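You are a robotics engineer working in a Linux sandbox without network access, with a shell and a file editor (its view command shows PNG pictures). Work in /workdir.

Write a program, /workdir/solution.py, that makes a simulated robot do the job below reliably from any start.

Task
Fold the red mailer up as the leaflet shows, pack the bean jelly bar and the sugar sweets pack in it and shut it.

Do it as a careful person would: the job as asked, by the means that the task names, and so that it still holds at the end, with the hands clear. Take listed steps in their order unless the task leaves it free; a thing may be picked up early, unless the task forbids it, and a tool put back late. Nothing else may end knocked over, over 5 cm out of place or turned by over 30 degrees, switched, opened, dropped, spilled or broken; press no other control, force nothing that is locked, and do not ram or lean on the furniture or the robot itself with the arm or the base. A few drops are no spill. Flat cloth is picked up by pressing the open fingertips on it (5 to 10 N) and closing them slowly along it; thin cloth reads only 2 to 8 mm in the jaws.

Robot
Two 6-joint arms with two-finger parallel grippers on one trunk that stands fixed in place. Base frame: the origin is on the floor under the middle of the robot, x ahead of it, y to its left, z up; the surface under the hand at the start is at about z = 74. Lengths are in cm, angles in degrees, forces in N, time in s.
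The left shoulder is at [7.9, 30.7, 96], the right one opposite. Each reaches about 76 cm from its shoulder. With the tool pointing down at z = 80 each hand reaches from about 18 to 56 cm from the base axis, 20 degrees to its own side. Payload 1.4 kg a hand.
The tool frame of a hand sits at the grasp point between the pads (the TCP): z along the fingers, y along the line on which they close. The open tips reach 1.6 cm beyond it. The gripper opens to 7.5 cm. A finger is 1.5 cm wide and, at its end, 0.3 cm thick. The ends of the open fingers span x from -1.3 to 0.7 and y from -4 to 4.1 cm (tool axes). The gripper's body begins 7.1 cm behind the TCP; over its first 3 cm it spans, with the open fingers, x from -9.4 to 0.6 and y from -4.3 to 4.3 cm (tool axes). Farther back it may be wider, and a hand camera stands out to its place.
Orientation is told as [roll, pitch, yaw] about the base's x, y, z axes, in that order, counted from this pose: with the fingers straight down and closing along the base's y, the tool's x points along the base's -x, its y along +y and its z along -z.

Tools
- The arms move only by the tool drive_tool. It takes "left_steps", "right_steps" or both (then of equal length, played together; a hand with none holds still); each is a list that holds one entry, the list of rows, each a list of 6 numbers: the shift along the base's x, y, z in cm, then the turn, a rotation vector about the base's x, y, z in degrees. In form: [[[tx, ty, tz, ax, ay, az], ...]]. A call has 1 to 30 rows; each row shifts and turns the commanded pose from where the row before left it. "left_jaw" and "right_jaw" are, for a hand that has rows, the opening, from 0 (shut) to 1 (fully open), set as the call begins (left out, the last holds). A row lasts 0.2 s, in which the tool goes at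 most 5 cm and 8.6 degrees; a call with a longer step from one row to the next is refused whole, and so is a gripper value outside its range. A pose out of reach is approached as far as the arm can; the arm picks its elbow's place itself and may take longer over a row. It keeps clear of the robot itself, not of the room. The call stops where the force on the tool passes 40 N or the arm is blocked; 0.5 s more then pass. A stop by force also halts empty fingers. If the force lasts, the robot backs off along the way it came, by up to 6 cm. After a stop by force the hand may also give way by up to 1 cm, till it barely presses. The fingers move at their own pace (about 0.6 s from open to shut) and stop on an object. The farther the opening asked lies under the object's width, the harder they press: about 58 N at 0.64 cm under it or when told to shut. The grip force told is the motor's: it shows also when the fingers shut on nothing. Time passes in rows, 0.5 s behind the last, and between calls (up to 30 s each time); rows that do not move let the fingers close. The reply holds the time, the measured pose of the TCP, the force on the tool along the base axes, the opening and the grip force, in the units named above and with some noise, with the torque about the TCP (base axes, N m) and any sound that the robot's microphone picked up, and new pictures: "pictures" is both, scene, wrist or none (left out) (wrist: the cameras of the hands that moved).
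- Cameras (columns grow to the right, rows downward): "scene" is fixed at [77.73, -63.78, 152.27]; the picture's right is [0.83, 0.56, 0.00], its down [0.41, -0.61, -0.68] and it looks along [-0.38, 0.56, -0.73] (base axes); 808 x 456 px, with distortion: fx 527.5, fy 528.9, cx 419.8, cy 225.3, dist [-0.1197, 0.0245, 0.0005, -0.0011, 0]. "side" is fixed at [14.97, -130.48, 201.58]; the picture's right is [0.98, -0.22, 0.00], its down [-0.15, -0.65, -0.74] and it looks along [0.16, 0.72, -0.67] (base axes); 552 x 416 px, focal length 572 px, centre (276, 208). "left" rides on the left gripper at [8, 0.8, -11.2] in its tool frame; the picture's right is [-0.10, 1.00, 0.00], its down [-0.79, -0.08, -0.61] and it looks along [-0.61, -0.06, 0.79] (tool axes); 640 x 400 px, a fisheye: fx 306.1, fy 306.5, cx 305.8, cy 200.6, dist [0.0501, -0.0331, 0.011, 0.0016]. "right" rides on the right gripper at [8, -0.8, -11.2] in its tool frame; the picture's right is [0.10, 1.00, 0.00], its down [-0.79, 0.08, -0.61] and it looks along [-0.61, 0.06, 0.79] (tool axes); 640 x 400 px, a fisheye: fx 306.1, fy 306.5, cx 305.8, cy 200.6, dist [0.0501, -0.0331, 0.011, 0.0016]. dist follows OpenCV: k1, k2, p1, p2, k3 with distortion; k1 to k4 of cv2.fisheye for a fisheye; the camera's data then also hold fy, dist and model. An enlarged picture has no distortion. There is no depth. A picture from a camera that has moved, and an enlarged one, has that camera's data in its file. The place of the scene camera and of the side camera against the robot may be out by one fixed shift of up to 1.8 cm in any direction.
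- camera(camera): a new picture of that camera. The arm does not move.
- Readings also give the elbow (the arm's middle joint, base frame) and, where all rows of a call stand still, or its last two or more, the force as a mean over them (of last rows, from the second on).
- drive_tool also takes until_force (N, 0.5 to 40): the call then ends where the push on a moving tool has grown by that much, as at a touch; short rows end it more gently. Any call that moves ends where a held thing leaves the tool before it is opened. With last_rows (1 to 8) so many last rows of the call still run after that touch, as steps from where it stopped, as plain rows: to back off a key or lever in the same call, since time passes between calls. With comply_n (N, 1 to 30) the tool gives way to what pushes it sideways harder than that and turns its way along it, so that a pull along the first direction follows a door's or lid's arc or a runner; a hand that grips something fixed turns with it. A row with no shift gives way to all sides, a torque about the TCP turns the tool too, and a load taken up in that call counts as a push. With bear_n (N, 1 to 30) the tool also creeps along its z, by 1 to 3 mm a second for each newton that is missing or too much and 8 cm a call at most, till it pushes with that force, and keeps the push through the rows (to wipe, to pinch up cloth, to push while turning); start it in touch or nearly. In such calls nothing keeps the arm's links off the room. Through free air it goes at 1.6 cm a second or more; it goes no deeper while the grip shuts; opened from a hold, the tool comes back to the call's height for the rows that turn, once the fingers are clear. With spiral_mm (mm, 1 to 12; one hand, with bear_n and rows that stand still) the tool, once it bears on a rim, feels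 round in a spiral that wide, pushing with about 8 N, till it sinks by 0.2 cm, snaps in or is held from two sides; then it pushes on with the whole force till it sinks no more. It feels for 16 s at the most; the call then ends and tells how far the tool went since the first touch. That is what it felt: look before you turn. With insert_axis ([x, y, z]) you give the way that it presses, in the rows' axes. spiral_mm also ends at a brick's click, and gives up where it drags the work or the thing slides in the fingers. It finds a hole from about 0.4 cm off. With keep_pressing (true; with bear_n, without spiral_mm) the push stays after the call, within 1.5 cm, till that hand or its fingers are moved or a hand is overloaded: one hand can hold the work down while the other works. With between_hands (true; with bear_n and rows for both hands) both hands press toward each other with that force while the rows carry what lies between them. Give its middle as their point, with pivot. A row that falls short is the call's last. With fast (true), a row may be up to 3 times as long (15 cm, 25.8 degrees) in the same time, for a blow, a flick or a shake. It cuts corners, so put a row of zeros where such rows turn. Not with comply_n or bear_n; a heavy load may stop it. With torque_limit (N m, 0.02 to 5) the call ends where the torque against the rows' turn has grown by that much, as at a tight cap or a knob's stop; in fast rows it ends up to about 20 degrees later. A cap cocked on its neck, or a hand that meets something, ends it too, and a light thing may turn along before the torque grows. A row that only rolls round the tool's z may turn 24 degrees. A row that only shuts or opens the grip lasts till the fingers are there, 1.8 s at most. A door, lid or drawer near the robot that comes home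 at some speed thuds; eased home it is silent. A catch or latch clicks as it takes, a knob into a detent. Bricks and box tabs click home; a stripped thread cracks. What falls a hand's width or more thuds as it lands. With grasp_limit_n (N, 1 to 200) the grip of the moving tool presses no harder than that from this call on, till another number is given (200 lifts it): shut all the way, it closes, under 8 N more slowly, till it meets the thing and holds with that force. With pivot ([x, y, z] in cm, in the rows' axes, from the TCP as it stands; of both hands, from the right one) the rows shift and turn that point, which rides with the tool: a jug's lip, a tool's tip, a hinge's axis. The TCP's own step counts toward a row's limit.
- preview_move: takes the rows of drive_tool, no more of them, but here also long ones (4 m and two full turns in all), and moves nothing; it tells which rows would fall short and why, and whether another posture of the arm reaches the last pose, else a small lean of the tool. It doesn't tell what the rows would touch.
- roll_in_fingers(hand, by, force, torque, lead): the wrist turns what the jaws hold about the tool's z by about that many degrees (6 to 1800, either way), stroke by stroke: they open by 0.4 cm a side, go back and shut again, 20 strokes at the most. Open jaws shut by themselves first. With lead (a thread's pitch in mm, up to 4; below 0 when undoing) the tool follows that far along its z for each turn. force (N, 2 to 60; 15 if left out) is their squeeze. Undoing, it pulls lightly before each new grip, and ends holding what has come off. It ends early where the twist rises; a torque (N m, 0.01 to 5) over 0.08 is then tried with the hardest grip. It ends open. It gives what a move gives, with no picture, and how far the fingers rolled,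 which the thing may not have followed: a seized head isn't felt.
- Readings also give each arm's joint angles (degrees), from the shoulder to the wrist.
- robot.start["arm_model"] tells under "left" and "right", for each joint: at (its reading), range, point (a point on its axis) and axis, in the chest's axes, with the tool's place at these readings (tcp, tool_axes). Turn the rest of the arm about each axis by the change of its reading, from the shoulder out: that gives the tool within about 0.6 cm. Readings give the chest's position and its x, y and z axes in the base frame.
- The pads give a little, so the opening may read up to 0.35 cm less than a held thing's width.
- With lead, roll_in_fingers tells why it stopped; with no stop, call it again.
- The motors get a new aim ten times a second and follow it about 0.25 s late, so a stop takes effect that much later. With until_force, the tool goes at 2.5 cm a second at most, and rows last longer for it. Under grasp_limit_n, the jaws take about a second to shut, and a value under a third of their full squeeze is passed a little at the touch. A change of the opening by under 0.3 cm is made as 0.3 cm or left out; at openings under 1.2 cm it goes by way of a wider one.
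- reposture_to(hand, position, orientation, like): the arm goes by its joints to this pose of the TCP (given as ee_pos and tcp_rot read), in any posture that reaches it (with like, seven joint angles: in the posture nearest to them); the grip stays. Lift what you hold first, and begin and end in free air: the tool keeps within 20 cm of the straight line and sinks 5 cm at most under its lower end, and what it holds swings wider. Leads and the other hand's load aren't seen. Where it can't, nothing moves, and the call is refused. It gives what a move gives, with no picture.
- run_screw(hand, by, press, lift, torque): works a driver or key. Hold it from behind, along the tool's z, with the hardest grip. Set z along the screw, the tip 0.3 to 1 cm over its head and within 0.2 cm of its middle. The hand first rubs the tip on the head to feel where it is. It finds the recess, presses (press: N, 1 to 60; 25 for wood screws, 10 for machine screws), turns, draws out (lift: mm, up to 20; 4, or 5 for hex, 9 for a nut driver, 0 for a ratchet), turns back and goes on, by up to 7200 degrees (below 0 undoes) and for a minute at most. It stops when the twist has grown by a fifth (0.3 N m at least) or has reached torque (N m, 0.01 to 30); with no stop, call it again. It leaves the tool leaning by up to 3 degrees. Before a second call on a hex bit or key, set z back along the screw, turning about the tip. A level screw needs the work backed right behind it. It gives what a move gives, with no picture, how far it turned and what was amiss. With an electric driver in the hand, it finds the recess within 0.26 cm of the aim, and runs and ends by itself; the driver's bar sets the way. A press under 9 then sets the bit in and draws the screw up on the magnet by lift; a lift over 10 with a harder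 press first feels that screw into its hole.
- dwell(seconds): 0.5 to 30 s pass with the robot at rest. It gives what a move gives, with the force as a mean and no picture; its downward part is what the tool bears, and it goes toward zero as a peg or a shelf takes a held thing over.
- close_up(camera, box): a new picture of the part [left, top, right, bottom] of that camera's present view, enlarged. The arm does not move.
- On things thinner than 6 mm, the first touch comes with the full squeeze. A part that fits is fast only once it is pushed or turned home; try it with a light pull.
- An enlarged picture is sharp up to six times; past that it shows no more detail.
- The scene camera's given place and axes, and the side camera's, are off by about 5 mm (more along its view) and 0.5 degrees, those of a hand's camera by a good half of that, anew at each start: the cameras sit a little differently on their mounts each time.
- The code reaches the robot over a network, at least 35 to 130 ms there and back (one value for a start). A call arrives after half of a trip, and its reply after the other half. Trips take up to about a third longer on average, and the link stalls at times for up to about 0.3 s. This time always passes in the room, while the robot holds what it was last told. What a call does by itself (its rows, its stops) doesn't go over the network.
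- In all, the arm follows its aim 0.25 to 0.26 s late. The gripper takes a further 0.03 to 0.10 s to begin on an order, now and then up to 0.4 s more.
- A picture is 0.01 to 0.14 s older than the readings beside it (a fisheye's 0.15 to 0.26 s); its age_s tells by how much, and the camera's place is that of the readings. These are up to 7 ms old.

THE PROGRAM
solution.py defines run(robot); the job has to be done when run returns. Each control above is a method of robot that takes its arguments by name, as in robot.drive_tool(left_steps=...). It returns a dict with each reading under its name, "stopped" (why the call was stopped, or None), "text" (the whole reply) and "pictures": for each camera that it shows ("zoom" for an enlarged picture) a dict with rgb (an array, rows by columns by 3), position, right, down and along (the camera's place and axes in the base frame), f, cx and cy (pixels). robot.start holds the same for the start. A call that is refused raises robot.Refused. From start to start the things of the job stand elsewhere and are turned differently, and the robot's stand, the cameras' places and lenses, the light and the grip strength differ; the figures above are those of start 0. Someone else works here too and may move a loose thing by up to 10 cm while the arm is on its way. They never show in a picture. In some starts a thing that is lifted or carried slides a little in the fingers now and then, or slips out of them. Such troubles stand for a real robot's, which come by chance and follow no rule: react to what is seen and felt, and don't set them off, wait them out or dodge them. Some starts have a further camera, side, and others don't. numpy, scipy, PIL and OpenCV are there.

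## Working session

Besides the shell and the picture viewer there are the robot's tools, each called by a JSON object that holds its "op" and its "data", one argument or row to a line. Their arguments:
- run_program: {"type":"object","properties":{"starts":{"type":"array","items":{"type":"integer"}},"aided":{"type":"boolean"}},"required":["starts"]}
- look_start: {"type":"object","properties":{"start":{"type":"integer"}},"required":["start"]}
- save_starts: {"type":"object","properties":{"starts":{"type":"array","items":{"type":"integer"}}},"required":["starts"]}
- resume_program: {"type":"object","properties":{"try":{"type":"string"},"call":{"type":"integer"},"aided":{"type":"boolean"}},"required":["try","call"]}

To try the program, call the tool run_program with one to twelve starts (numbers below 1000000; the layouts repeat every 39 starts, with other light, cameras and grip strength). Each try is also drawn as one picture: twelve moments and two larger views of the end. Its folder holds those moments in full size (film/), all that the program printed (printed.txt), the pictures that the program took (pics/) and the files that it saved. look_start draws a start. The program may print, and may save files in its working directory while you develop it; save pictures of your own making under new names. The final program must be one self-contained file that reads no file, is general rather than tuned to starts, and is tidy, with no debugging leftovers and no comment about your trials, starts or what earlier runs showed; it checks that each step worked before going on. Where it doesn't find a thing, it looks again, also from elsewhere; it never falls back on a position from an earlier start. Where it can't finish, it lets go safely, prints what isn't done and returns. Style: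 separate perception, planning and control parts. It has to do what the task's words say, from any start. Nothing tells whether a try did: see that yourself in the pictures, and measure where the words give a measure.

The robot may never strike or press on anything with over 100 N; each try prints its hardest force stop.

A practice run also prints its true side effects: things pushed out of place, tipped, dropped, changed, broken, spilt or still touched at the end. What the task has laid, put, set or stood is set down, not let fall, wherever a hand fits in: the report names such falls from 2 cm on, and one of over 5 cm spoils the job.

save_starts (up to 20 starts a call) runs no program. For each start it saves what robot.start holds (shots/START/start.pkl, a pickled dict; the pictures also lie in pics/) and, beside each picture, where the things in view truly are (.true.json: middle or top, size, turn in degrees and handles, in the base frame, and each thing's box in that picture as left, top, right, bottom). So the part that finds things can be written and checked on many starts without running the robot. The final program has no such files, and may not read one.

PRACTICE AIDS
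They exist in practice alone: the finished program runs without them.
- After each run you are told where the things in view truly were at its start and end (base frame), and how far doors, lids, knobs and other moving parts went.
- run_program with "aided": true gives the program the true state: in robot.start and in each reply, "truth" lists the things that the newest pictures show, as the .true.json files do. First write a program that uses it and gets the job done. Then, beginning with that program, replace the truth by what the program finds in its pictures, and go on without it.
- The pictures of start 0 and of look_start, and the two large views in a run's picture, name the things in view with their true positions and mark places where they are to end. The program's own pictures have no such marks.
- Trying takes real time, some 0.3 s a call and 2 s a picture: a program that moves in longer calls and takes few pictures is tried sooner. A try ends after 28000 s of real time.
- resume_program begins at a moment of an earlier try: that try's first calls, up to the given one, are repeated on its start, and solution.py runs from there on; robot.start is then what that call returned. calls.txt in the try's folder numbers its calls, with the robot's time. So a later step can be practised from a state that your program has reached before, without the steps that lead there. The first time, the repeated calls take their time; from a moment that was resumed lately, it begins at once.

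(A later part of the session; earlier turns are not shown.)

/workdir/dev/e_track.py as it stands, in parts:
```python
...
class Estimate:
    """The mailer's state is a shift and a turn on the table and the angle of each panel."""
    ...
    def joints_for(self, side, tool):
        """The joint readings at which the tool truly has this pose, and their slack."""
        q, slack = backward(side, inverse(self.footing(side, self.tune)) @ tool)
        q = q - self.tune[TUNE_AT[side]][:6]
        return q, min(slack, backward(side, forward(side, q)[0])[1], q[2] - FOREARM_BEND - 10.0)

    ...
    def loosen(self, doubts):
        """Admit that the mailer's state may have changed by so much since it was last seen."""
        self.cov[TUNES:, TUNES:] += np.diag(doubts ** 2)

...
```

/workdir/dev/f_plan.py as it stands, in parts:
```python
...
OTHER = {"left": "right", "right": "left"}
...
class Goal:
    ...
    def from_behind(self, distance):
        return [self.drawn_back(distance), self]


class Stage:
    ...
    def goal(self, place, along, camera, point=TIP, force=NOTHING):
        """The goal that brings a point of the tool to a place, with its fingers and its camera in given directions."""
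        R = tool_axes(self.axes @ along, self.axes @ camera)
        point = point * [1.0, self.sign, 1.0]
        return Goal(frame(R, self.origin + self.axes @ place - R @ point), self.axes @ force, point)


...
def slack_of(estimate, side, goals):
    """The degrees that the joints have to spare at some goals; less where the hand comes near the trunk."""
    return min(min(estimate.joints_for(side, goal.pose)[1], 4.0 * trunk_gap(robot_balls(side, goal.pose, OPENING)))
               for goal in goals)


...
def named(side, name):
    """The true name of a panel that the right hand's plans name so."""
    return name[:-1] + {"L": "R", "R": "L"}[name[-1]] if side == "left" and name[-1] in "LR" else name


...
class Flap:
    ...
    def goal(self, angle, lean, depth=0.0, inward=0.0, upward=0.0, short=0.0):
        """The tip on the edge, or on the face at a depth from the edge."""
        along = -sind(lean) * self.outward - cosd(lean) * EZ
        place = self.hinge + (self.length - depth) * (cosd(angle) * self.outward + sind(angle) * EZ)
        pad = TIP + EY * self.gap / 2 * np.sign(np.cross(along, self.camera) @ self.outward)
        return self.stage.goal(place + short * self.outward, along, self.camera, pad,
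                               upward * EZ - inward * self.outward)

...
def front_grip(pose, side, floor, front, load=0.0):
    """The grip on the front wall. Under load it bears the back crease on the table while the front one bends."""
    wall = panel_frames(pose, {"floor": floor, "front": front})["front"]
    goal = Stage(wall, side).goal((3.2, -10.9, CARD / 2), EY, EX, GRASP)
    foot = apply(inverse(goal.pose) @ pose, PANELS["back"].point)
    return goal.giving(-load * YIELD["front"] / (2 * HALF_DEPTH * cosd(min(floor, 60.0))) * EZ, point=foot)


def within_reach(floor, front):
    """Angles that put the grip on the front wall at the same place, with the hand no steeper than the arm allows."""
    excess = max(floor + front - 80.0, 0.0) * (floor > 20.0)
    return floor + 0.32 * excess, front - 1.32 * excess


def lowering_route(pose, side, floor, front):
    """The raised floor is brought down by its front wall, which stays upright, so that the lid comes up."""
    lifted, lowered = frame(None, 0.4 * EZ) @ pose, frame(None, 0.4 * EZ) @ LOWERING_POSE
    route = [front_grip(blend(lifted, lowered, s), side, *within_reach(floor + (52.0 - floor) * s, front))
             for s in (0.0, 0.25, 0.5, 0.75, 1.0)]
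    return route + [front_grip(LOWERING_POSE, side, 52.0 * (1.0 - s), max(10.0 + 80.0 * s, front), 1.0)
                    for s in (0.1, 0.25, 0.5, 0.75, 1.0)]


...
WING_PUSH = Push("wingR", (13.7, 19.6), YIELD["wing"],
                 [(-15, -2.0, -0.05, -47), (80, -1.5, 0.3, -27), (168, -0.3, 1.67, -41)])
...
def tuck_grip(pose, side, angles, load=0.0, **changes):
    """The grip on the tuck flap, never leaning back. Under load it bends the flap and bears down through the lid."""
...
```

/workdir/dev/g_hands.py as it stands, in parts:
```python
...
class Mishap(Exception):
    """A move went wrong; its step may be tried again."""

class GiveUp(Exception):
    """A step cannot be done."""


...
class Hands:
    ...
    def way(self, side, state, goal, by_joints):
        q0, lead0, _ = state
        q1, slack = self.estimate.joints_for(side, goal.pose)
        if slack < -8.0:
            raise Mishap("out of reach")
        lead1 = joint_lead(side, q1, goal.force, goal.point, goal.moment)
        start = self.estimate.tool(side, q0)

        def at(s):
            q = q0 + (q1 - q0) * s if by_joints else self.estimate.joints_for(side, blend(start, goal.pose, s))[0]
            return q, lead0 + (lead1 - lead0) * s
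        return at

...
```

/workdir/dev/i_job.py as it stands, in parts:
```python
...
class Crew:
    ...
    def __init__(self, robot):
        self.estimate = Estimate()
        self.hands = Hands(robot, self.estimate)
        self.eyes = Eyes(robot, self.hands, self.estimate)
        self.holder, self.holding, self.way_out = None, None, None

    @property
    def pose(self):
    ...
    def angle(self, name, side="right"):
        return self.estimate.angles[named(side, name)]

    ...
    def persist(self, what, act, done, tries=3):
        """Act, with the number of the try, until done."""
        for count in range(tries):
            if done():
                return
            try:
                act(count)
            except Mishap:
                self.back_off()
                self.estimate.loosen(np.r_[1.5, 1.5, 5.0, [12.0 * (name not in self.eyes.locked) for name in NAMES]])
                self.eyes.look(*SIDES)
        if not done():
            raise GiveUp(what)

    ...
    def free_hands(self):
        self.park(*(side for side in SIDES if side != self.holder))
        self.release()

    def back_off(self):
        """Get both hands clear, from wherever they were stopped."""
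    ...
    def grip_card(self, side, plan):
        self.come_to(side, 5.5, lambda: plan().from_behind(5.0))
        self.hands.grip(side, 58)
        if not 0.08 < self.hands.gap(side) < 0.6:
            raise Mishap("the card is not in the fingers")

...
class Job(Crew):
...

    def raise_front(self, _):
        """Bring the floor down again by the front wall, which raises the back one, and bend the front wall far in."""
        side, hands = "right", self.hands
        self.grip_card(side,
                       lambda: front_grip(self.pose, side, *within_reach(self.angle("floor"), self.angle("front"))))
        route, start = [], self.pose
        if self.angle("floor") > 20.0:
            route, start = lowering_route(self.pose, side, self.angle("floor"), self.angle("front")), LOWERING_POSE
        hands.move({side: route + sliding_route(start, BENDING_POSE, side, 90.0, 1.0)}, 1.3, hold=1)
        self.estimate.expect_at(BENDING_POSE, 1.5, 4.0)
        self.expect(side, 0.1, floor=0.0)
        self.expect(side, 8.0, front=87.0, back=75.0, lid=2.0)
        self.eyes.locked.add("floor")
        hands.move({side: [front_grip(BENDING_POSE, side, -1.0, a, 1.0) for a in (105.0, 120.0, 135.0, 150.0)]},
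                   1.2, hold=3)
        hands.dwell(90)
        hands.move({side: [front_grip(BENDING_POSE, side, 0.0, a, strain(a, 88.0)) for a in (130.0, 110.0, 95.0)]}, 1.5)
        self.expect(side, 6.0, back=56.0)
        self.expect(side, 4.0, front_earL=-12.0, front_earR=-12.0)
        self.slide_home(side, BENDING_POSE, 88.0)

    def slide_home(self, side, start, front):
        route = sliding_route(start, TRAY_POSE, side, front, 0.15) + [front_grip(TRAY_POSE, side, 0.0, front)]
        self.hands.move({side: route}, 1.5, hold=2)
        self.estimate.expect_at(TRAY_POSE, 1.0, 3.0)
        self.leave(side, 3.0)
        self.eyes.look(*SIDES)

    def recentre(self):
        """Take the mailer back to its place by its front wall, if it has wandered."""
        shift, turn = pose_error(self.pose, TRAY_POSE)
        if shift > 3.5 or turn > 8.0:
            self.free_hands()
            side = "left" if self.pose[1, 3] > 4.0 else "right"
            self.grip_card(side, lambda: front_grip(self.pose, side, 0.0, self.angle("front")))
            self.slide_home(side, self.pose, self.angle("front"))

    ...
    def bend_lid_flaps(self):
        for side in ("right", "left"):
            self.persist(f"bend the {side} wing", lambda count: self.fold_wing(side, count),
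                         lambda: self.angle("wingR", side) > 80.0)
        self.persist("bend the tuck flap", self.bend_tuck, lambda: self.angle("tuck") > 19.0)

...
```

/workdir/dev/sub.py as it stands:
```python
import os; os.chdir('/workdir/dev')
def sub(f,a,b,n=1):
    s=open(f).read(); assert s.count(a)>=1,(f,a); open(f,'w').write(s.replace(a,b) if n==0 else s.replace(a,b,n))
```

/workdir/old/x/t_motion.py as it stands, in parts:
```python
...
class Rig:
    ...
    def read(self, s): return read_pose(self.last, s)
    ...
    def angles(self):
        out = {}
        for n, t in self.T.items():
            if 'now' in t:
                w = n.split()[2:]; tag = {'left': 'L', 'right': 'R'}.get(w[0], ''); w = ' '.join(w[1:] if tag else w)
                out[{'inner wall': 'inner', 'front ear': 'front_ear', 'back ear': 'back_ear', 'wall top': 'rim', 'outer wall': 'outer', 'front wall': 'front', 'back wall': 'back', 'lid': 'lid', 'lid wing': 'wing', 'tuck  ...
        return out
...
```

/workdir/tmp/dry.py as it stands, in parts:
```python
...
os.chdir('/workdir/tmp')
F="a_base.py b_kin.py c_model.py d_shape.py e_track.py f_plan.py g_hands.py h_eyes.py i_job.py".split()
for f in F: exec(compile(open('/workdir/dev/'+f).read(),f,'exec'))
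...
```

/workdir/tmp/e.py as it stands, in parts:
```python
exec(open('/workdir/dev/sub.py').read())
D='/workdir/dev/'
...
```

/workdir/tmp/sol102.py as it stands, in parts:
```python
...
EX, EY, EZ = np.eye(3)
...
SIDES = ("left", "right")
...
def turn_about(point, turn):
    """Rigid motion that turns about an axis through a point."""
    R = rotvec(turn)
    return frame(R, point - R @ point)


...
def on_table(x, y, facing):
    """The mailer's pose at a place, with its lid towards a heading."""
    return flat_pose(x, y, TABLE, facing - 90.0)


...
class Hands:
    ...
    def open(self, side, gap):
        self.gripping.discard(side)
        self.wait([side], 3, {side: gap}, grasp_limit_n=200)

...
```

View /workdir/tmp/a.png

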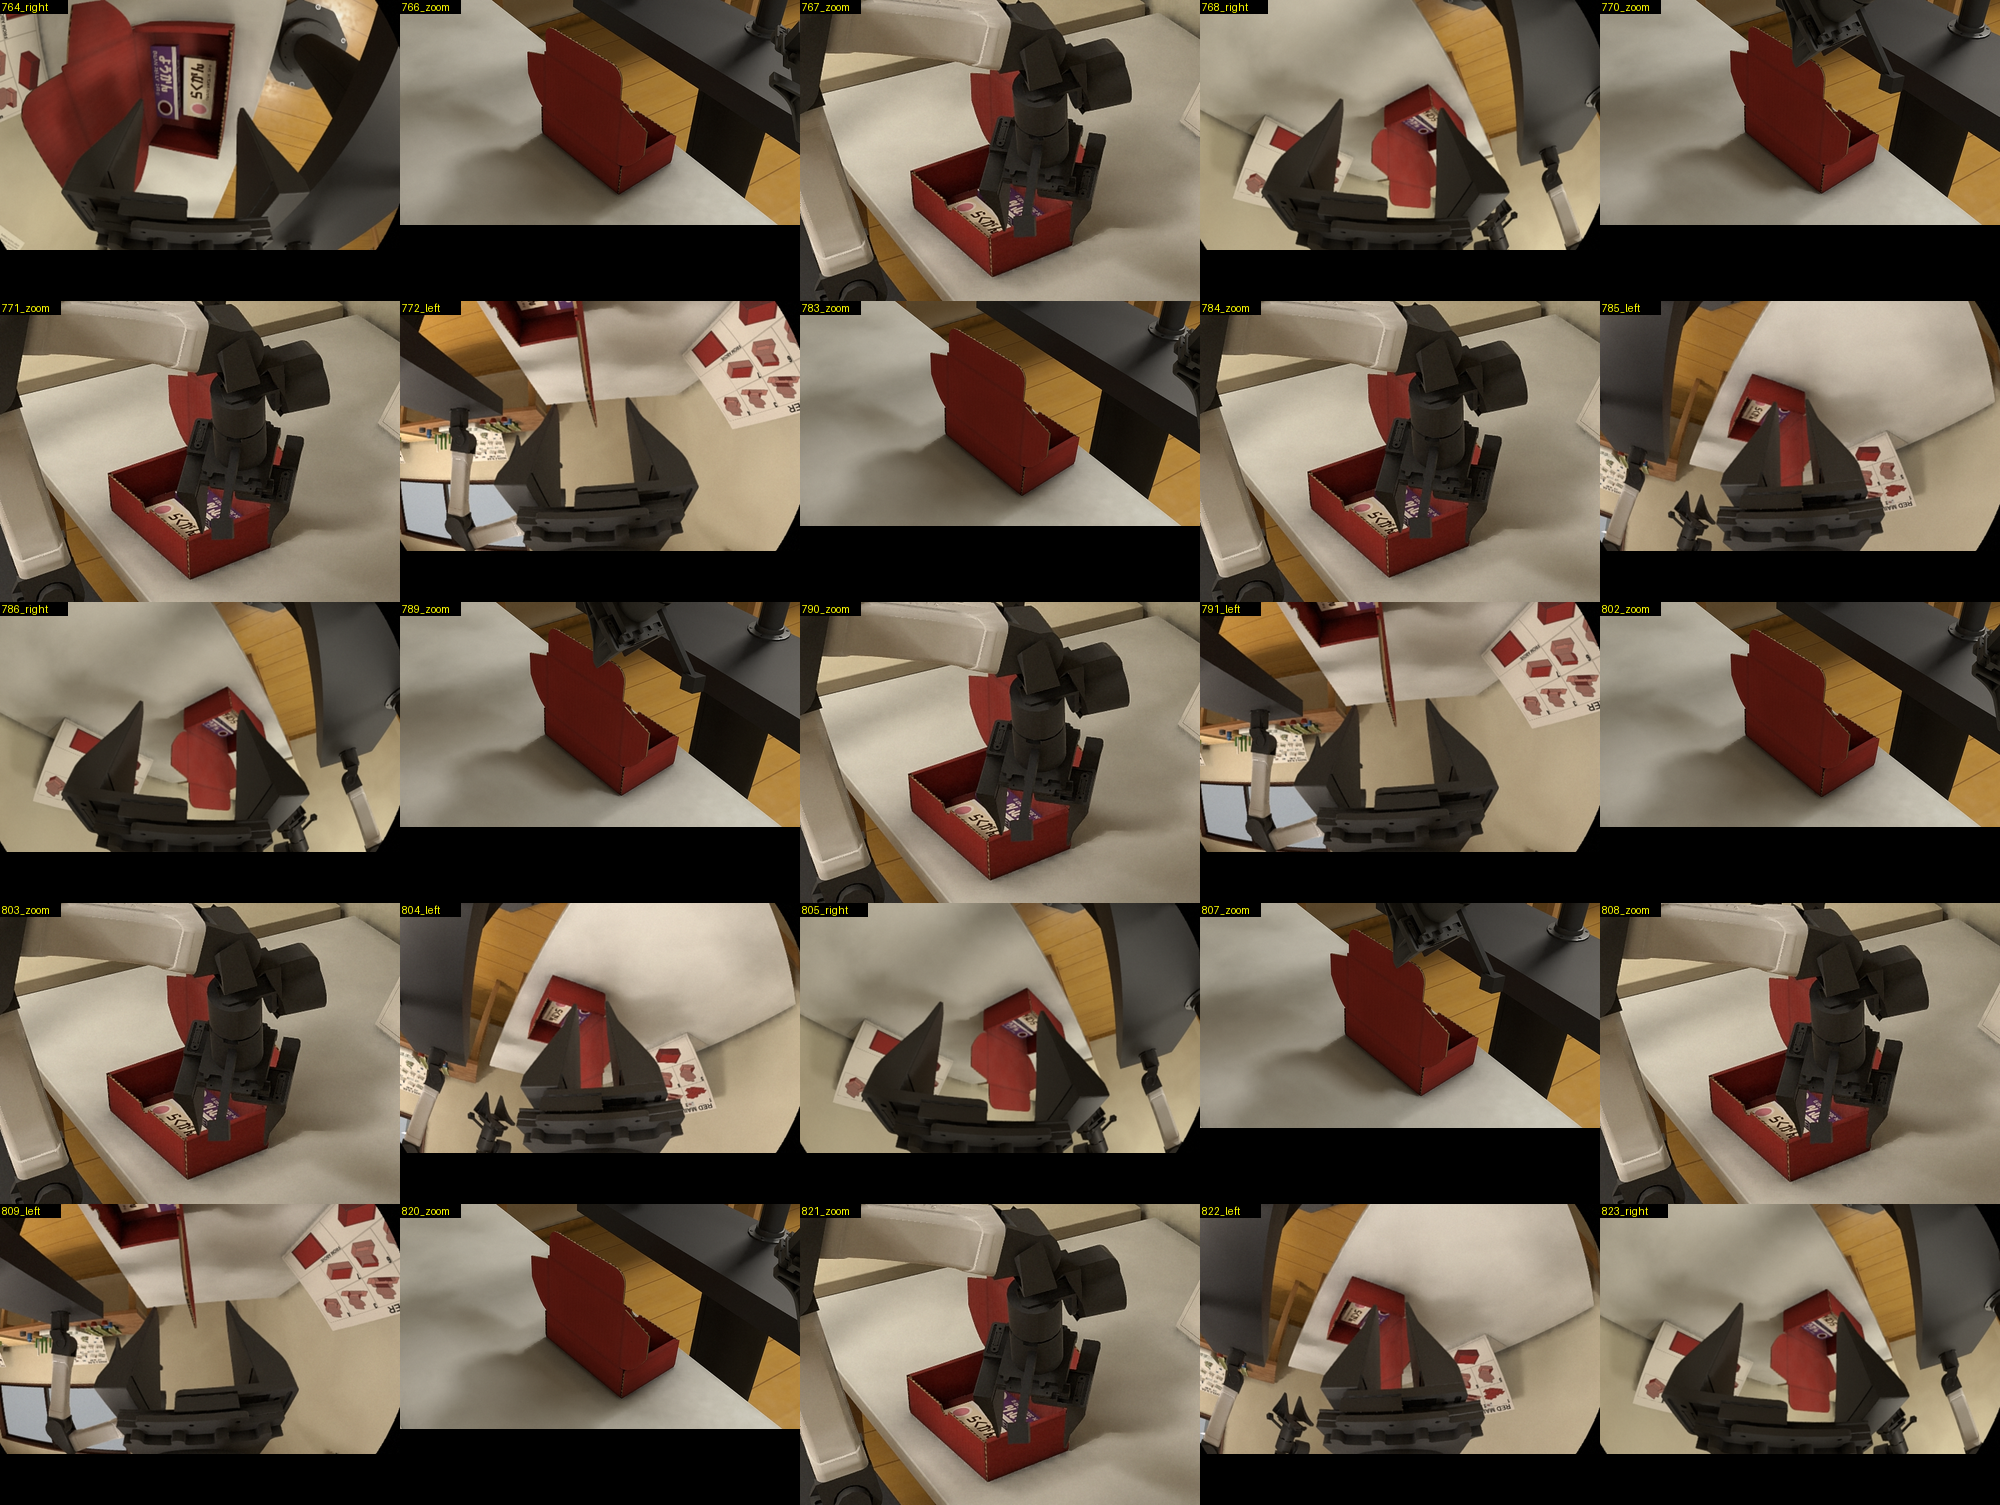

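```bash
cd /workdir && grep -l "raise_floor:[0-9]*<logged.*\[43.9, -2.0, 67.8\]" runs/0[89]*/log.txt; grep -h -A6 "raise_floor:[0-9]*<logged.*\[43.9, -2.0, 67.8\]" runs/0[89]*/log.txt | cut -c1-170; sed -n 486,492p dev/f_plan.py; grep -n "class Flap" -A48 dev/f_plan.py; cat > tmp/t5.py <<'EOF'
exec(open('/workdir/dev/lib.py').read())
e=Estimate()
print('front grip')
for p in ((41,-5.3,58),(43.9,-1.4,63),(43.5,-3.8,65.6),(44.1,-2.3,68),(45,-1,72),(46,1,76),(40.5,-4.8,50)):
    pose=on_table(*p)
    for floor in (72.6,78):
        g=front_grip(pose,'right',*within_reach(floor,1.5)).from_behind(5.0)
        print(p,floor,[round(e.joints_for('right',x.pose)[1],1) for x in g],e.joints_for('right',g[0].pose)[0],e.joints_for('right',g[1].pose)[0],[round(e.joints_for('right',x.pose)[1]) for x in lowering_route(pose,'right',floor,1.5)])
for s in SIDES:
    for n,a in dict(outerR=89.6,rimR=87,innerR=93,front_earR=89.6,back_earR=89.6).items(): e.angles[named(s,n)]=a
e.angles['front']=89;e.angles['back']=90
print('wing')
for p in ((40,0,0),(39.9,1.8,5),(40,0,5),(40,0,8),(40,0,-8),(43,0,0),(40,3,0),(37,0,0),(40,-3,0)):
    pose=on_table(*p)
    for s in SIDES:
        gs=WING_PUSH.goal(pose,s,e.angles,-14).from_behind(3.5)+[WING_PUSH.goal(pose,s,e.angles,a) for a in (0,30,60,90,120,165)]
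        print(p,s,[round(e.joints_for(s,x.pose)[1]) for x in gs],e.joints_for(s,gs[0].pose)[0],'hold',[round(e.joints_for(OTHER[s],x.pose)[1]) for x in tuck_grip(pose,OTHER[s],e.angles).from_behind(5.0)])
EOF
python3 tmp/t5.py
```

```text
runs/084_start4/log.txt
[150] 286s raise_floor:1905<logged:2431 [43.9, -2.0, 67.8] off [0.2, -0.1, 0.1] floor=72 front=4 m0.96/0.06 1s 
== [150] bend the front crease #0
[154] 293s come_to:1657<grip_card:1712 [43.8, -1.9, 68.0] off [0.1, -0.1, 0.3]  m0.74/0.04 1s 
[174] 418s slide_home:1932<raise_front:1925 [40.0, 0.1, -0.0] off [0.1, -0.2, -0.0] floor=0 front=89? back=55? front_earR=-11 front_earL=-11 m0.88/0.04 1s 
== [174] fold the left front ear in #0
[178] 423s come_to:1657<press:1707 [39.9, 0.3, 0.0] off [0.1, -0.1, 0.0] front=89(T86) m0.90/0.04 0s 
[185] 435s come_to:1657<fold:1722 [40.1, 0.1, -0.0] off [0.2, -0.2, -0.0]  m0.86/0.04 0s 

# -- the lid
WING_PUSH = Push("wingR", (13.7, 19.6), YIELD["wing"],
                 [(-15, -2.0, -0.05, -47), (80, -1.5, 0.3, -27), (168, -0.3, 1.67, -41)])
TUCK_PUSH = Push("tuck", (1.0, TUCK_Y + 3.5), YIELD["tuck"], [(30, -0.25, 0.4, 35), (108, -0.37, 1.2, 70)])
PINCH = 4.7

297:class Flap:
298-    """A flap that is taken up by its free edge with the outer pad of the open hand."""
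299-
300-    def __init__(self, stage, hinge, outward, length, strength, camera, gap):
301-        self.stage, self.hinge, self.outward, self.camera = stage, vec(*hinge), outward, camera
302-        self.length, self.load, self.gap = length, strength / length, gap
303-
304-    def goal(self, angle, lean, depth=0.0, inward=0.0, upward=0.0, short=0.0):
305-        """The tip on the edge, or on the face at a depth from the edge."""
306-        along = -sind(lean) * self.outward - cosd(lean) * EZ
307-        place = self.hinge + (self.length - depth) * (cosd(angle) * self.outward + sind(angle) * EZ)
308-        pad = TIP + EY * self.gap / 2 * np.sign(np.cross(along, self.camera) @ self.outward)
309-        return self.stage.goal(place + short * self.outward, along, self.camera, pad,
310-                               upward * EZ - inward * self.outward)
311-
312-    def pushed(self, angle, lean, depth, across, along):
313-        """A goal with forces across the flap and along it towards its crease."""
314-        return self.goal(angle, lean, depth, along * cosd(angle) + across * sind(angle),
315-                         across * cosd(angle) - along * sind(angle))
316-
317-    def catch(self, squeeze, lean):
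318-        """Press on the table and slide against the flat edge."""
319-        return [self.goal(0, lean, 0, 0, -6, 1.2), self.goal(0, lean, 0, 2, -6), self.goal(0, lean, 0, squeeze + 1, -5)]
320-
321-    def lift(self, squeeze, lean, top):
322-        """Take the edge up by friction, pushing along the card all the way."""
323-        return [self.pushed(a, lean, 0, 0.3 + self.load * strain(a, 0.0), squeeze * np.interp(a, (30, 60), (1.0, 0.5)))
324-                for a in np.linspace(0.0, top, 8)]
325-
326-    def wedge(self):
327-        """The hand leans far out and brings its tip in under the raised edge, just above the table."""
328-        return [self.goal(0.0, 45.0, depth).raised(z) for depth, z in ((-2.0, 4.0), (-2.0, 0.65), (3.0, 0.65))]
329-
330-    def leaned_on(self, angle, load=1.0):
331-        """The tip on the flap's face; past upright it pushes so that the card does not slide on the table."""
332-        along = np.interp(angle, (90.0, 120.0), (0.0, 2.5)) * np.tan(np.radians(165.0 - max(angle, 120.0)))
333-        depth = np.interp(angle, (90.0, 140.0), (3.0, 2.2))
334-        return self.pushed(angle, np.interp(angle, (90.0, 120.0), (45.0, 42.0)), depth, 2.6 * load, along * load)
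335-
336-
337-class Push:
338-    """The shut fingertips take a flap round its crease, pressing on a spot of its outer face."""
339-
340-    def __init__(self, hinge, spot, strength, keys, touched=None):
341-        """Keys are rows of (angle, lean in x, lean in y, bearing of the hand's camera)."""
342-        self.hinge, self.spot, self.keys, self.touched = hinge, vec(*spot, 0.0), np.array(keys), touched or hinge
343-        panel = PANELS[hinge]
344-        self.force = strength / np.linalg.norm(np.cross(self.spot - panel.point, panel.axis))
345-
front grip
(41, -5.3, 58) 72.6 [5.1, 5.9] [  34.31   20.59   87.37   57.42   83.68 -112.88] [  35.1    25.     92.22   48.08   83.88 -112.11] [6, 12, 18, 25, 24, 33, 33, 33, 33, 33]
(41, -5.3, 58) 78 [6.6, 7.1] [  36.29   29.89   71.63   68.71   86.13 -111.38] [  36.75   32.54   78.74   58.92   86.21 -110.93] [7, 12, 18, 25, 24, 33, 33, 33, 33, 33]
(43.9, -1.4, 63) 72.6 [1.8, 2.6] [  35.9    31.92   70.77   63.08   82.83 -116.2 ] [  36.71   35.66   75.8    54.21   83.03 -115.41] [3, 9, 16, 24, 24, 33, 33, 33, 33, 33]
(43.9, -1.4, 63) 78 [3.3, 3.8] [  37.93   43.66   49.18   77.63   85.57 -114.71] [  38.4    44.77   58.5    67.17   85.65 -114.24] [4, 10, 16, 24, 24, 33, 33, 33, 33, 33]
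(43.5, -3.8, 65.6) 72.6 [-3.3, -2.4] [  33.25   28.02   76.65   61.79   81.57 -121.35] [  34.24   31.83   81.84   52.66   81.8  -120.38] [-2, 5, 13, 22, 24, 33, 33, 33, 33, 33]
(43.5, -3.8, 65.6) 78 [-1.5, -0.9] [  35.73   37.89   58.91   74.06   84.79 -119.46] [  36.3    39.66   67.17   63.98   84.88 -118.89] [-1, 6, 14, 22, 24, 33, 33, 33, 33, 33]
(44.1, -2.3, 68) 72.6 [-4.7, -3.8] [  34.25   31.57   71.25   63.86   81.24 -122.73] [  35.24   35.12   76.61   54.79   81.47 -121.75] [-4, 4, 13, 22, 24, 33, 33, 33, 33, 33]
(44.1, -2.3, 68) 78 [-2.8, -2.3] [  36.74   42.31   51.48   77.21   84.57 -120.83] [  37.32   43.48   60.7    66.76   84.67 -120.25] [-2, 5, 13, 22, 24, 33, 33, 33, 33, 33]
(45, -1, 72) 72.6 [-8.3, -7.3] [  34.59   36.03   64.16   67.07   80.42 -126.33] [  35.64   39.14   70.     57.94   80.65 -125.3 ] [-7, 1, 11, 21, 24, 33, 33, 33, 33, 33]
(45, -1, 72) 78 [-6.3, -5.7] [  37.24   48.27   40.96   82.11   84.04 -124.31] [  37.86   48.19   52.43   70.65   84.13 -123.69] [-6, 2, 11, 21, 24, 33, 33, 33, 33, 33]
(46, 1, 76) 72.6 [-11.3, -10.3] [  35.57   42.65   53.08   72.03   79.77 -129.33] [  36.64   45.02   59.96   62.6    79.99 -128.27] [-10, -1, 9, 20, 24, 33, 33, 33, 33, 33]
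(46, 1, 76) 78 [np.float64(-10.0), -8.6] [  38.27   62.61   13.76   95.29   83.6  -127.26] [  38.91   56.55   37.09   77.95   83.69 -126.62] [-9, 0, 10, 20, 24, 33, 33, 33, 33, 33]
(40.5, -4.8, 50) 72.6 [14.8, 15.3] [  36.31   20.     88.24   56.29   86.28 -103.19] [  36.78   24.62   92.83   47.05   86.41 -102.73] [15, 19, 23, 28, 24, 33, 33, 33, 33, 33]
(40.5, -4.8, 50) 78 [15.7, 15.9] [  37.47   29.8    71.79   68.15   87.74 -102.32] [  37.74   32.56   78.73   58.45   87.78 -102.06] [16, 19, 23, 28, 24, 33, 33, 33, 33, 33]
wing
(40, 0, 0) left [20, 25, 25, 28, 31, 40, 39, 35] [-3.82 58.2  63.52 68.44 27.08 15.18] hold [23, 29]
(40, 0, 0) right [20, 25, 25, 28, 31, 40, 39, 35] [-3.82 58.2  63.52 68.44 27.08 15.18] hold [23, 29]
(39.9, 1.8, 5) left [25, 25, 26, 28, 32, 41, 34, 32] [-7.7  50.85 77.48 59.65 26.9  17.61] hold [14, 19]
(39.9, 1.8, 5) right [8, 14, 24, 28, 31, 39, 45, 39] [-0.09 67.84 44.78 79.96 27.33 12.45] hold [28, 38]
(40, 0, 5) left [25, 25, 26, 29, 33, 43, 35, 34] [-5.38 49.29 80.29 53.83 26.67 22.75] hold [15, 22]
(40, 0, 5) right [2, 12, 21, 28, 30, 38, 44, 36] [-2.16 70.7  39.37 86.33 27.85  8.13] hold [30, 36]
(40, 0, 8) left [25, 25, 26, 29, 34, 44, 32, 31] [-6.25 44.62 88.96 45.58 26.62 27.49] hold [10, 17]
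(40, 0, 8) right [-15, 2, 11, 28, 30, 36, 47, 37] [ -1.12  83.63  13.76 102.5   28.46   4.18] hold [33, 40]
(40, 0, -8) left [-15, 2, 11, 28, 30, 36, 47, 37] [ -1.12  83.63  13.76 102.5   28.46   4.18] hold [33, 40]
(40, 0, -8) right [25, 25, 26, 29, 34, 44, 32, 31] [-6.25 44.62 88.96 45.58 26.62 27.49] hold [10, 17]
(43, 0, 0) left [8, 14, 24, 28, 31, 40, 47, 40] [-3.59 67.78 44.73 77.2  27.04 15.67] hold [11, 16]
(43, 0, 0) right [8, 14, 24, 28, 31, 40, 47, 40] [-3.59 67.78 44.73 77.2  27.04 15.67] hold [11, 16]
(40, 3, 0) left [10, 23, 26, 28, 30, 38, 38, 31] [-7.44 61.64 57.3  77.97 27.93  7.55] hold [20, 24]
(40, 3, 0) right [25, 25, 26, 28, 33, 43, 41, 36] [-0.17 55.45 68.56 58.98 26.66 23.21] hold [20, 32]
(37, 0, 0) left [25, 25, 26, 28, 31, 40, 32, 29] [-4.08 51.1  77.14 62.41 27.12 14.62] hold [28, 38]
(37, 0, 0) right [25, 25, 26, 28, 31, 40, 32, 29] [-4.08 51.1  77.14 62.41 27.12 14.62] hold [28, 38]
(40, -3, 0) left [25, 25, 26, 28, 33, 43, 41, 36] [-0.17 55.45 68.56 58.98 26.66 23.21] hold [20, 32]
(40, -3, 0) right [10, 23, 26, 28, 30, 38, 38, 31] [-7.44 61.64 57.3  77.97 27.93  7.55] hold [20, 24]
```

```bash
cd /workdir && grep -h "! slack" runs/08[4-9]*/log.txt runs/09[0-7]*/log.txt | awk '{n=$6; gsub(/:[0-9]+/,"",n); k=$5" "n; c[k]++; if($4<m[k]) m[k]=$4} END{for(k in c) print c[k], m[k], k}' | sort -k2 -n | head -30; grep -h MISHAP runs/08[4-9]*/log.txt runs/09[0-7]*/log.txt | sed 's/\[[0-9]*\]//; s/:[0-9]*//g' | sort | uniq -c | sort -rn | head -20 | cut -c1-220; grep -n "def joints_for" -A14 dev/e_track.py; grep -n "def turn_about" -A4 dev/a_base.py; sed -n 1,24p dev/f_plan.py
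```

```text
3 -10 right travel<come_to<grip_card
4 -9 left take<set_aside<logged
4 -5 right come_to<grip_card<raise_front
1 -4 right set_aside<logged<_hpersist
2 -4 right raise_front<logged<_hpersist
1  left leave<release<free_hands
      4    MISHAP the inner wall does not go over double_side<fold_side<logged
      4    MISHAP out of reach take<set_aside<logged
      4    MISHAP a finger stands on the bean jelly bar take<lay_in<logged
      3    MISHAP row 1 steps farther than a row can; nothing moved travel<park<leave
      1    MISHAP the mailer is not seen lay_in<logged<_hpersist
      1    MISHAP the mailer is not seen fold_sides
      1    MISHAP stopped in row 9 (left hand) the held thing left the tool; the commanded pose is now the measured one set_aside<logged<_hpersist
      1    MISHAP stopped in row 5 (left hand) the held thing left the tool; the commanded pose is now the measured one lay_in<logged<_hpersist
      1    MISHAP stopped in row 19 (left hand) the force on the tool passed its limit at 40 N (the readings are from after the stop); the commanded pose is now the measured one drag<logged<_hpersist
      1    MISHAP row 3 steps farther than a row can; nothing moved bend_tuck<logged<_hpersist
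      1    MISHAP row 1 steps farther than a row can; nothing moved bend_tuck<logged<_hpersist
      1    MISHAP out of reach travel<come_to<grip_card
      1    MISHAP out of reach drag<logged<_hpersist
      1    MISHAP out of reach back_off<_hpersist<line_up
      1    MISHAP forced carry_in<lay_in<logged
94:    def joints_for(self, side, tool):
95-        """The joint readings at which the tool truly has this pose, and their slack."""
96-        q, slack = backward(side, inverse(self.footing(side, self.tune)) @ tool)
97-        q = q - self.tune[TUNE_AT[side]][:6]
98-        return q, min(slack, backward(side, forward(side, q)[0])[1], q[2] - FOREARM_BEND - 10.0)
99-
100-    def eye(self, view, tune=None):
101-        tune = self.tune if tune is None else tune
102-        t = tune[TUNE_AT[view.camera]][-6:]
103-        given = view.mount if view.camera in SIDES else view.pose
104-        pose = frame(rotvec(t[:3]) @ given[:3, :3], given[:3, 3] + t[3:])
105-        return self.tool(view.camera, view.joints[view.camera], tune) @ pose if view.camera in SIDES else pose
106-
107-    def screening_balls(self, view):
108-        """What may hide the card: the arms, and the things in the tray."""
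68:def turn_about(point, turn):
69-    """Rigid motion that turns about an axis through a point."""
70-    R = rotvec(turn)
71-    return frame(R, point - R @ point)
72-


# ----------------------------------------------------------------------------
# Planning: goals and routes. They are written for the right hand in the
# mailer's frame and mirrored for the left one. Moments are in N cm.
# ----------------------------------------------------------------------------
WANTED_ROOM = 2.5
OPENING = 7.5
PACKING_LEANS, ALL_LEANS = np.arange(0.0, 0.5, 0.15), np.arange(-0.3, 0.8, 0.15)
DRAG_FORCE, DRAG_PLAY, DRAG_NEAREST = 8.0, 2.5, 26.5
GRASP = vec(0.0, 0.0, 0.0)
BALL, BALL_RADIUS = vec(0.0, 0.0, 1.15), 0.45
NOTHING = (0.0, 0.0, 0.0)
FRONTWARD = (0.0, -1.0, 0.0)
CREASE_SET = (0.0, 20.0, 34.0, 100.0, 170.0), (0.0, 5.0, 14.0, 54.0, 90.0)
YIELD = {"front": 44.0, "back": 44.0, "lid": 40.0, "tuck": 38.0, "side": 22.0, "wing": 13.0, "ear": 12.0}
OTHER = {"left": "right", "right": "left"}

TURNING_SPOT, PIVOT, TURNING_ROOM = vec(36.5, 0.0, TABLE + CARD), vec(0.0, 5.7, CARD), 63.5
BLANK_POSE = on_table(39.6, -6.7, 57.0)
LOWERING_POSE = on_table(34.0, -9.0, 35.0)
BENDING_POSE = on_table(36.0, 0.0, -55.0)
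TRAY_POSE = on_table(40.0, 0.0, 0.0)
SHUTTING_POSE = on_table(39.0, -2.0, 30.0)
```

```bash
cd /workdir && grep -l "steps farther" runs/08[4-9]*/log.txt runs/09[0-7]*/log.txt; grep -B3 -A8 "MISHAP out of reach travel<come_to\|MISHAP out of reach travel:" runs/08[4-9]*/log.txt runs/09[0-7]*/log.txt | cut -c1-200 | head -16; grep -n "out of reach" dev/[a-i]*.py; cd dev && python3 - <<'EOF'
exec(open('/workdir/dev/sub.py').read())
sub('f_plan.py','''def lowering_route(pose, side, floor, front):''','''def turned_into_reach(estimate, side, floor, front):
    """The mailer's pose, turned about the front grip as little as the arm needs. The closing fingers turn it so."""
    def grip(pose):
        return front_grip(pose, side, floor, front)

    centre = grip(estimate.pose).pose[:3, 3]
    poses = [turn_about(centre, EZ * turn) @ estimate.pose for turn in sorted(np.arange(-18.0, 19.0, 3.0), key=abs)]
    return max(poses, key=lambda pose: min(slack_of(estimate, side, grip(pose).from_behind(5.0)), 0.0))


def lowering_route(pose, side, floor, front):''')
sub('g_hands.py','''class GiveUp(Exception):''','''class OutOfReach(Mishap):
    """A goal lies beyond the joints' range."""


class GiveUp(Exception):''')
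s=open('g_hands.py').read().replace('raise Mishap("out of reach")','raise OutOfReach("out of reach")'); open('g_hands.py','w').write(s)
sub('i_job.py','''        self.holder, self.holding, self.way_out = None, None, None
''','''        self.holder, self.holding, self.way_out = None, None, None
        self.fell_short = False
''')
sub('i_job.py','''        """Act, with the number of the try, until done."""
''','''        """Act, with the number of the try, until done."""
        self.fell_short = False
''')
sub('i_job.py','''            except Mishap:
                self.back_off()
                self.estimate.loosen(''','''            except Mishap as mishap:
                self.fell_short = isinstance(mishap, OutOfReach)
                self.back_off()
                self.estimate.loosen(''')
sub('i_job.py','''    def raise_front(self, _):''','''    def grip_front(self, side, floor):
        """Grip the front wall; returns the pose that the mailer then has."""
        def taken():
            angles = within_reach(self.angle("floor") * floor, self.angle("front"))
            return turned_into_reach(self.estimate, side, *angles), side, *angles

        self.grip_card(side, lambda: front_grip(*taken()))
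        return taken()[0]

    def raise_front(self, _):'''.replace('def grip_front(self, side, floor):','def grip_front(self, side):').replace(' * floor,',','))
sub('i_job.py','''        self.grip_card(side,
                       lambda: front_grip(self.pose, side, *within_reach(self.angle("floor"), self.angle("front"))))
        route, start = [], self.pose
        if self.angle("floor") > 20.0:
            route, start = lowering_route(self.pose, side,''','''        route, start = [], self.grip_front(side)
        if self.angle("floor") > 20.0:
            route, start = lowering_route(start, side,''')
sub('i_job.py','''if it has wandered."""''','''if it has wandered or an arm has fallen short of it."""''')
sub('i_job.py','''        if shift > 3.5 or turn > 8.0:
            self.free_hands()
''','''        if shift > 3.5 or turn > 8.0 or self.fell_short:
            self.fell_short = False
            self.free_hands()
''')
sub('i_job.py','''            self.grip_card(side, lambda: front_grip(self.pose, side, 0.0, self.angle("front")))
            self.slide_home(side, self.pose, self.angle("front"))''','''            self.slide_home(side, self.grip_front(side), self.angle("front"))''')
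sub('i_job.py','''                         lambda: self.angle("wingR", side) > 80.0)''','''                         lambda: self.angle("wingR", side) > 80.0, 4)''')
EOF
cd /workdir; sed -n '/def grip_front/,/def fold_walls/p' dev/i_job.py; grep -n "recentre\|hold_floor" dev/i_job.py; sed -n '/def straighten/,/def hold_walls_upright/p' dev/i_job.py
```

```text
runs/089_start2/log.txt
runs/090_start2/log.txt
runs/091_start21/log.txt-== [660] bend the left wing #0
runs/091_start21/log.txt-  [663] ! slack -0 left leave:1689<release:1695<free_hands:1699
runs/091_start21/log.txt-  [665] ! slack -10 right travel:1658<come_to:1671<grip_card:1729
runs/091_start21/log.txt:  [665] MISHAP out of reach travel:1658<come_to:1671<grip_card:1729
runs/091_start21/log.txt-[669] 1195s _hpersist:2462<bend_lid_flaps:2218 [40.8, 0.3, -1.2] off [0.6, 0.1, 0.4] tuck=1? rimR=87(T92) innerR=93(T87) wingR=89 wingL=-7(T0) m0.77/0.06 1s 
runs/091_start21/log.txt-== [669] bend the left wing #1
runs/091_start21/log.txt-[673] 1200s come_to:1672<grip_card:1729 [40.7, 0.2, -1.2] off [0.5, 0.0, 0.6] rimR=87(T92) innerR=93(T87) wingL=-7(T0) m0.54/0.07 0s 
runs/091_start21/log.txt-[682] 1214s come_to:1672<fold:1739 [40.4, 0.1, -1.1] off [0.1, -0.1, 0.6] rimR=87(T92) wingL=-0 m0.73/0.08 0s 
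runs/091_start21/log.txt-[705] 1268s fold:1748<fold_wing:2193 [40.6, 0.2, -0.9] off [0.5, 0.1, 0.4] rimR=87(T92) wingL=98 m0.87/0.03 1s 
runs/091_start21/log.txt-== [705] bend the tuck flap #0
runs/091_start21/log.txt-[717] 1290s bend_tuck:2214<logged:2461 [39.8, -1.9, 29.2] off [0.5, -0.1, 0.3] lid=13? tuck=19? rimR=87(T92) innerR=93(T88) m0.81/0.04 1s 
runs/091_start21/log.txt-== [717] bring the lid down #0
dev/b_kin.py:39:    """Joint angles for a tool pose, and how many degrees they stay inside their ranges (below 0: out of reach)."""
dev/g_hands.py:83:            raise Mishap("out of reach")
dev/g_hands.py:135:            raise Mishap("out of reach")
    def grip_front(self, side):
        """Grip the front wall; returns the pose that the mailer then has."""
        def taken():
            angles = within_reach(self.angle("floor"), self.angle("front"))
            return turned_into_reach(self.estimate, side, *angles), side, *angles

        self.grip_card(side, lambda: front_grip(*taken()))
        return taken()[0]

    def raise_front(self, _):
        """Bring the floor down again by the front wall, which raises the back one, and bend the front wall far in."""
        side, hands = "right", self.hands
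        route, start = [], self.grip_front(side)
        if self.angle("floor") > 20.0:
            route, start = lowering_route(start, side, self.angle("floor"), self.angle("front")), LOWERING_POSE
        hands.move({side: route + sliding_route(start, BENDING_POSE, side, 90.0, 1.0)}, 1.3, hold=1)
        self.estimate.expect_at(BENDING_POSE, 1.5, 4.0)
        self.expect(side, 0.1, floor=0.0)
        self.expect(side, 8.0, front=87.0, back=75.0, lid=2.0)
        self.eyes.locked.add("floor")
        hands.move({side: [front_grip(BENDING_POSE, side, -1.0, a, 1.0) for a in (105.0, 120.0, 135.0, 150.0)]},
                   1.2, hold=3)
        hands.dwell(90)
        hands.move({side: [front_grip(BENDING_POSE, side, 0.0, a, strain(a, 88.0)) for a in (130.0, 110.0, 95.0)]}, 1.5)
        self.expect(side, 6.0, back=56.0)
        self.expect(side, 4.0, front_earL=-12.0, front_earR=-12.0)
        self.slide_home(side, BENDING_POSE, 88.0)

    def slide_home(self, side, start, front):
        route = sliding_route(start, TRAY_POSE, side, front, 0.15) + [front_grip(TRAY_POSE, side, 0.0, front)]
        self.hands.move({side: route}, 1.5, hold=2)
        self.estimate.expect_at(TRAY_POSE, 1.0, 3.0)
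        self.leave(side, 3.0)
        self.eyes.look(*SIDES)

    def recentre(self):
        """Take the mailer back to its place by its front wall, if it has wandered or an arm has fallen short of it."""
        shift, turn = pose_error(self.pose, TRAY_POSE)
        if shift > 3.5 or turn > 8.0 or self.fell_short:
            self.fell_short = False
            self.free_hands()
            side = "left" if self.pose[1, 3] > 4.0 else "right"
            self.slide_home(side, self.grip_front(side), self.angle("front"))

    def fold_walls(self):
373:    def recentre(self):
388:    def hold_floor(self, side):
389:        self.recentre()
410:        self.hold_floor(OTHER[side])
434:        self.hold_floor(OTHER[side])
465:            self.hold_floor(side)
588:        self.recentre()
619:        self.recentre()
    def straighten(self, side, wall):
        """Push a wall upright; it then springs back only as far as its crease's set lets it."""
        short, rest = {"front": (12.0, 88.0), "back": (5.0, 78.0)}[wall]

        def goal(angle, load=0.0):
            return WALL_PUSH[wall].goal(self.pose, side, self.estimate.angles, angle, load)

        self.come_to(side, 0.0, lambda: goal(self.angle(wall) - short).from_behind(5.0))
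        before = self.angle(wall)
        route = map(goal, np.linspace(before, 94.0, 4), (0.2, 0.6, 1.0, 1.3))
        self.hands.move({side: list(route)}, 1.0, hold=4)
        self.hands.move({side: [goal(rest - 2.0), *goal(rest - 12.0).from_behind(5.0)[::-1]]}, 1.5)
        self.expect(side, 4.0, **{wall: rest})
        self.eyes.look(side, **{wall: before})
        if self.angle(wall) < rest - 12.0:
            raise Mishap(f"the {wall} wall has not stayed up")

    def fold_ear(self, side, wall):
        self.hold_floor(OTHER[side])
        if wall == "back" and self.angle("back") < 73.0:
            self.straighten(side, "back")
        unmoved = self.fold(side, EAR_PUSH[wall], 22.0, 148.0, 6.0, 18.0, 15)
        self.expect(side, 7.0, **{wall: self.angle(wall) - 7.0})
        self.travel(side, ear_view(self.pose, side, self.estimate.angles))
        self.eyes.look(side, **unmoved)

    def fold_ears(self):
        for side in SIDES:
            for wall in ("front", "back"):
                ear = wall + "_earR"
                self.persist(f"fold the {side} {wall} ear in", lambda _: self.fold_ear(side, wall),
                             lambda: self.angle(ear, side) > 60.0, 5)
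                self.expect(side, 0.5, **{ear: self.angle(ear, side)})
                self.eyes.locked.add(named(side, ear))

    # -- side walls
    def edge_height(self, side):
        return apply(own_frames(side, self.estimate.angles)["innerR"], (INNER_END, 0.0, 0.0))[2]

    def lift_side(self, side, count):
        """Curl the side flap's edge up, get a finger under it and bend its outer wall up."""
        hands = self.hands
        self.hold_floor(OTHER[side])
        if self.edge_height(side) < 0.95:
            squeeze = 7.0 + 0.7 * count
            self.come_to(side, side_flap(self.pose, side).gap,
                         lambda: [side_flap(self.pose, side).catch(squeeze, 13.0)[0].raised(z) for z in (9.0, 0.7)])
            flap = side_flap(self.pose, side)
            catch, curl = flap.catch(squeeze, 13.0), curling_route(self.pose, side)
            for route, step in ((catch[:1], 0.5), (catch[1:], 0.5), (flap.lift(squeeze, 13.0, 22.0), 0.6),
                                (curl[:2], 0.6), (curl[2:], 1.0)):
                hands.move({side: route}, step, hold=1)
            self.expect(side, 7.0, rimR=13.0)
            hands.move({side: under_side(self.pose, side, 26.0, 2.0)}, 1.5, {side: OPENING})
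        self.come_to(side, OPENING, lambda: [under_side(self.pose, side, x, z) for x, z in ((26.0, 2.0), (25.3, 0.7))])
        if self.edge_height(side) < 0.95:
            return
        pose = self.pose
        hands.move({side: [under_side(pose, side, 23.5, 0.7), under_side(pose, side, 19.2, 0.7, (-2.0, 0.0, 0.0))]},
                   0.8, hold=1)
        rim = self.angle("rimR", side)
        up = [raise_side(pose, side, a, rim, 1.0) for a in (10.0, 25.0, 40.0, 55.0, 70.0, 82.0, 92.0, 92.0)]
        hands.move({side: up[:4]}, 0.8)
        hands.push(side, up[4:], 3.0)
        hands.dwell(20)
        down = [raise_side(pose, side, a, rim, load) for a, load in ((75.0, 0.6), (55.0, 0.2), (35.0, 0.0))]
        hands.move({side: down + [down[-1].drawn_back(9.0)]}, 1.5, hold=1)
        self.expect(side, 7.0, outerR=46.0, rimR=rim + 2.0)
        self.eyes.look(side, **{named(side, "outerR"): 0.0})

    def hold_walls_upright(self, side):
```

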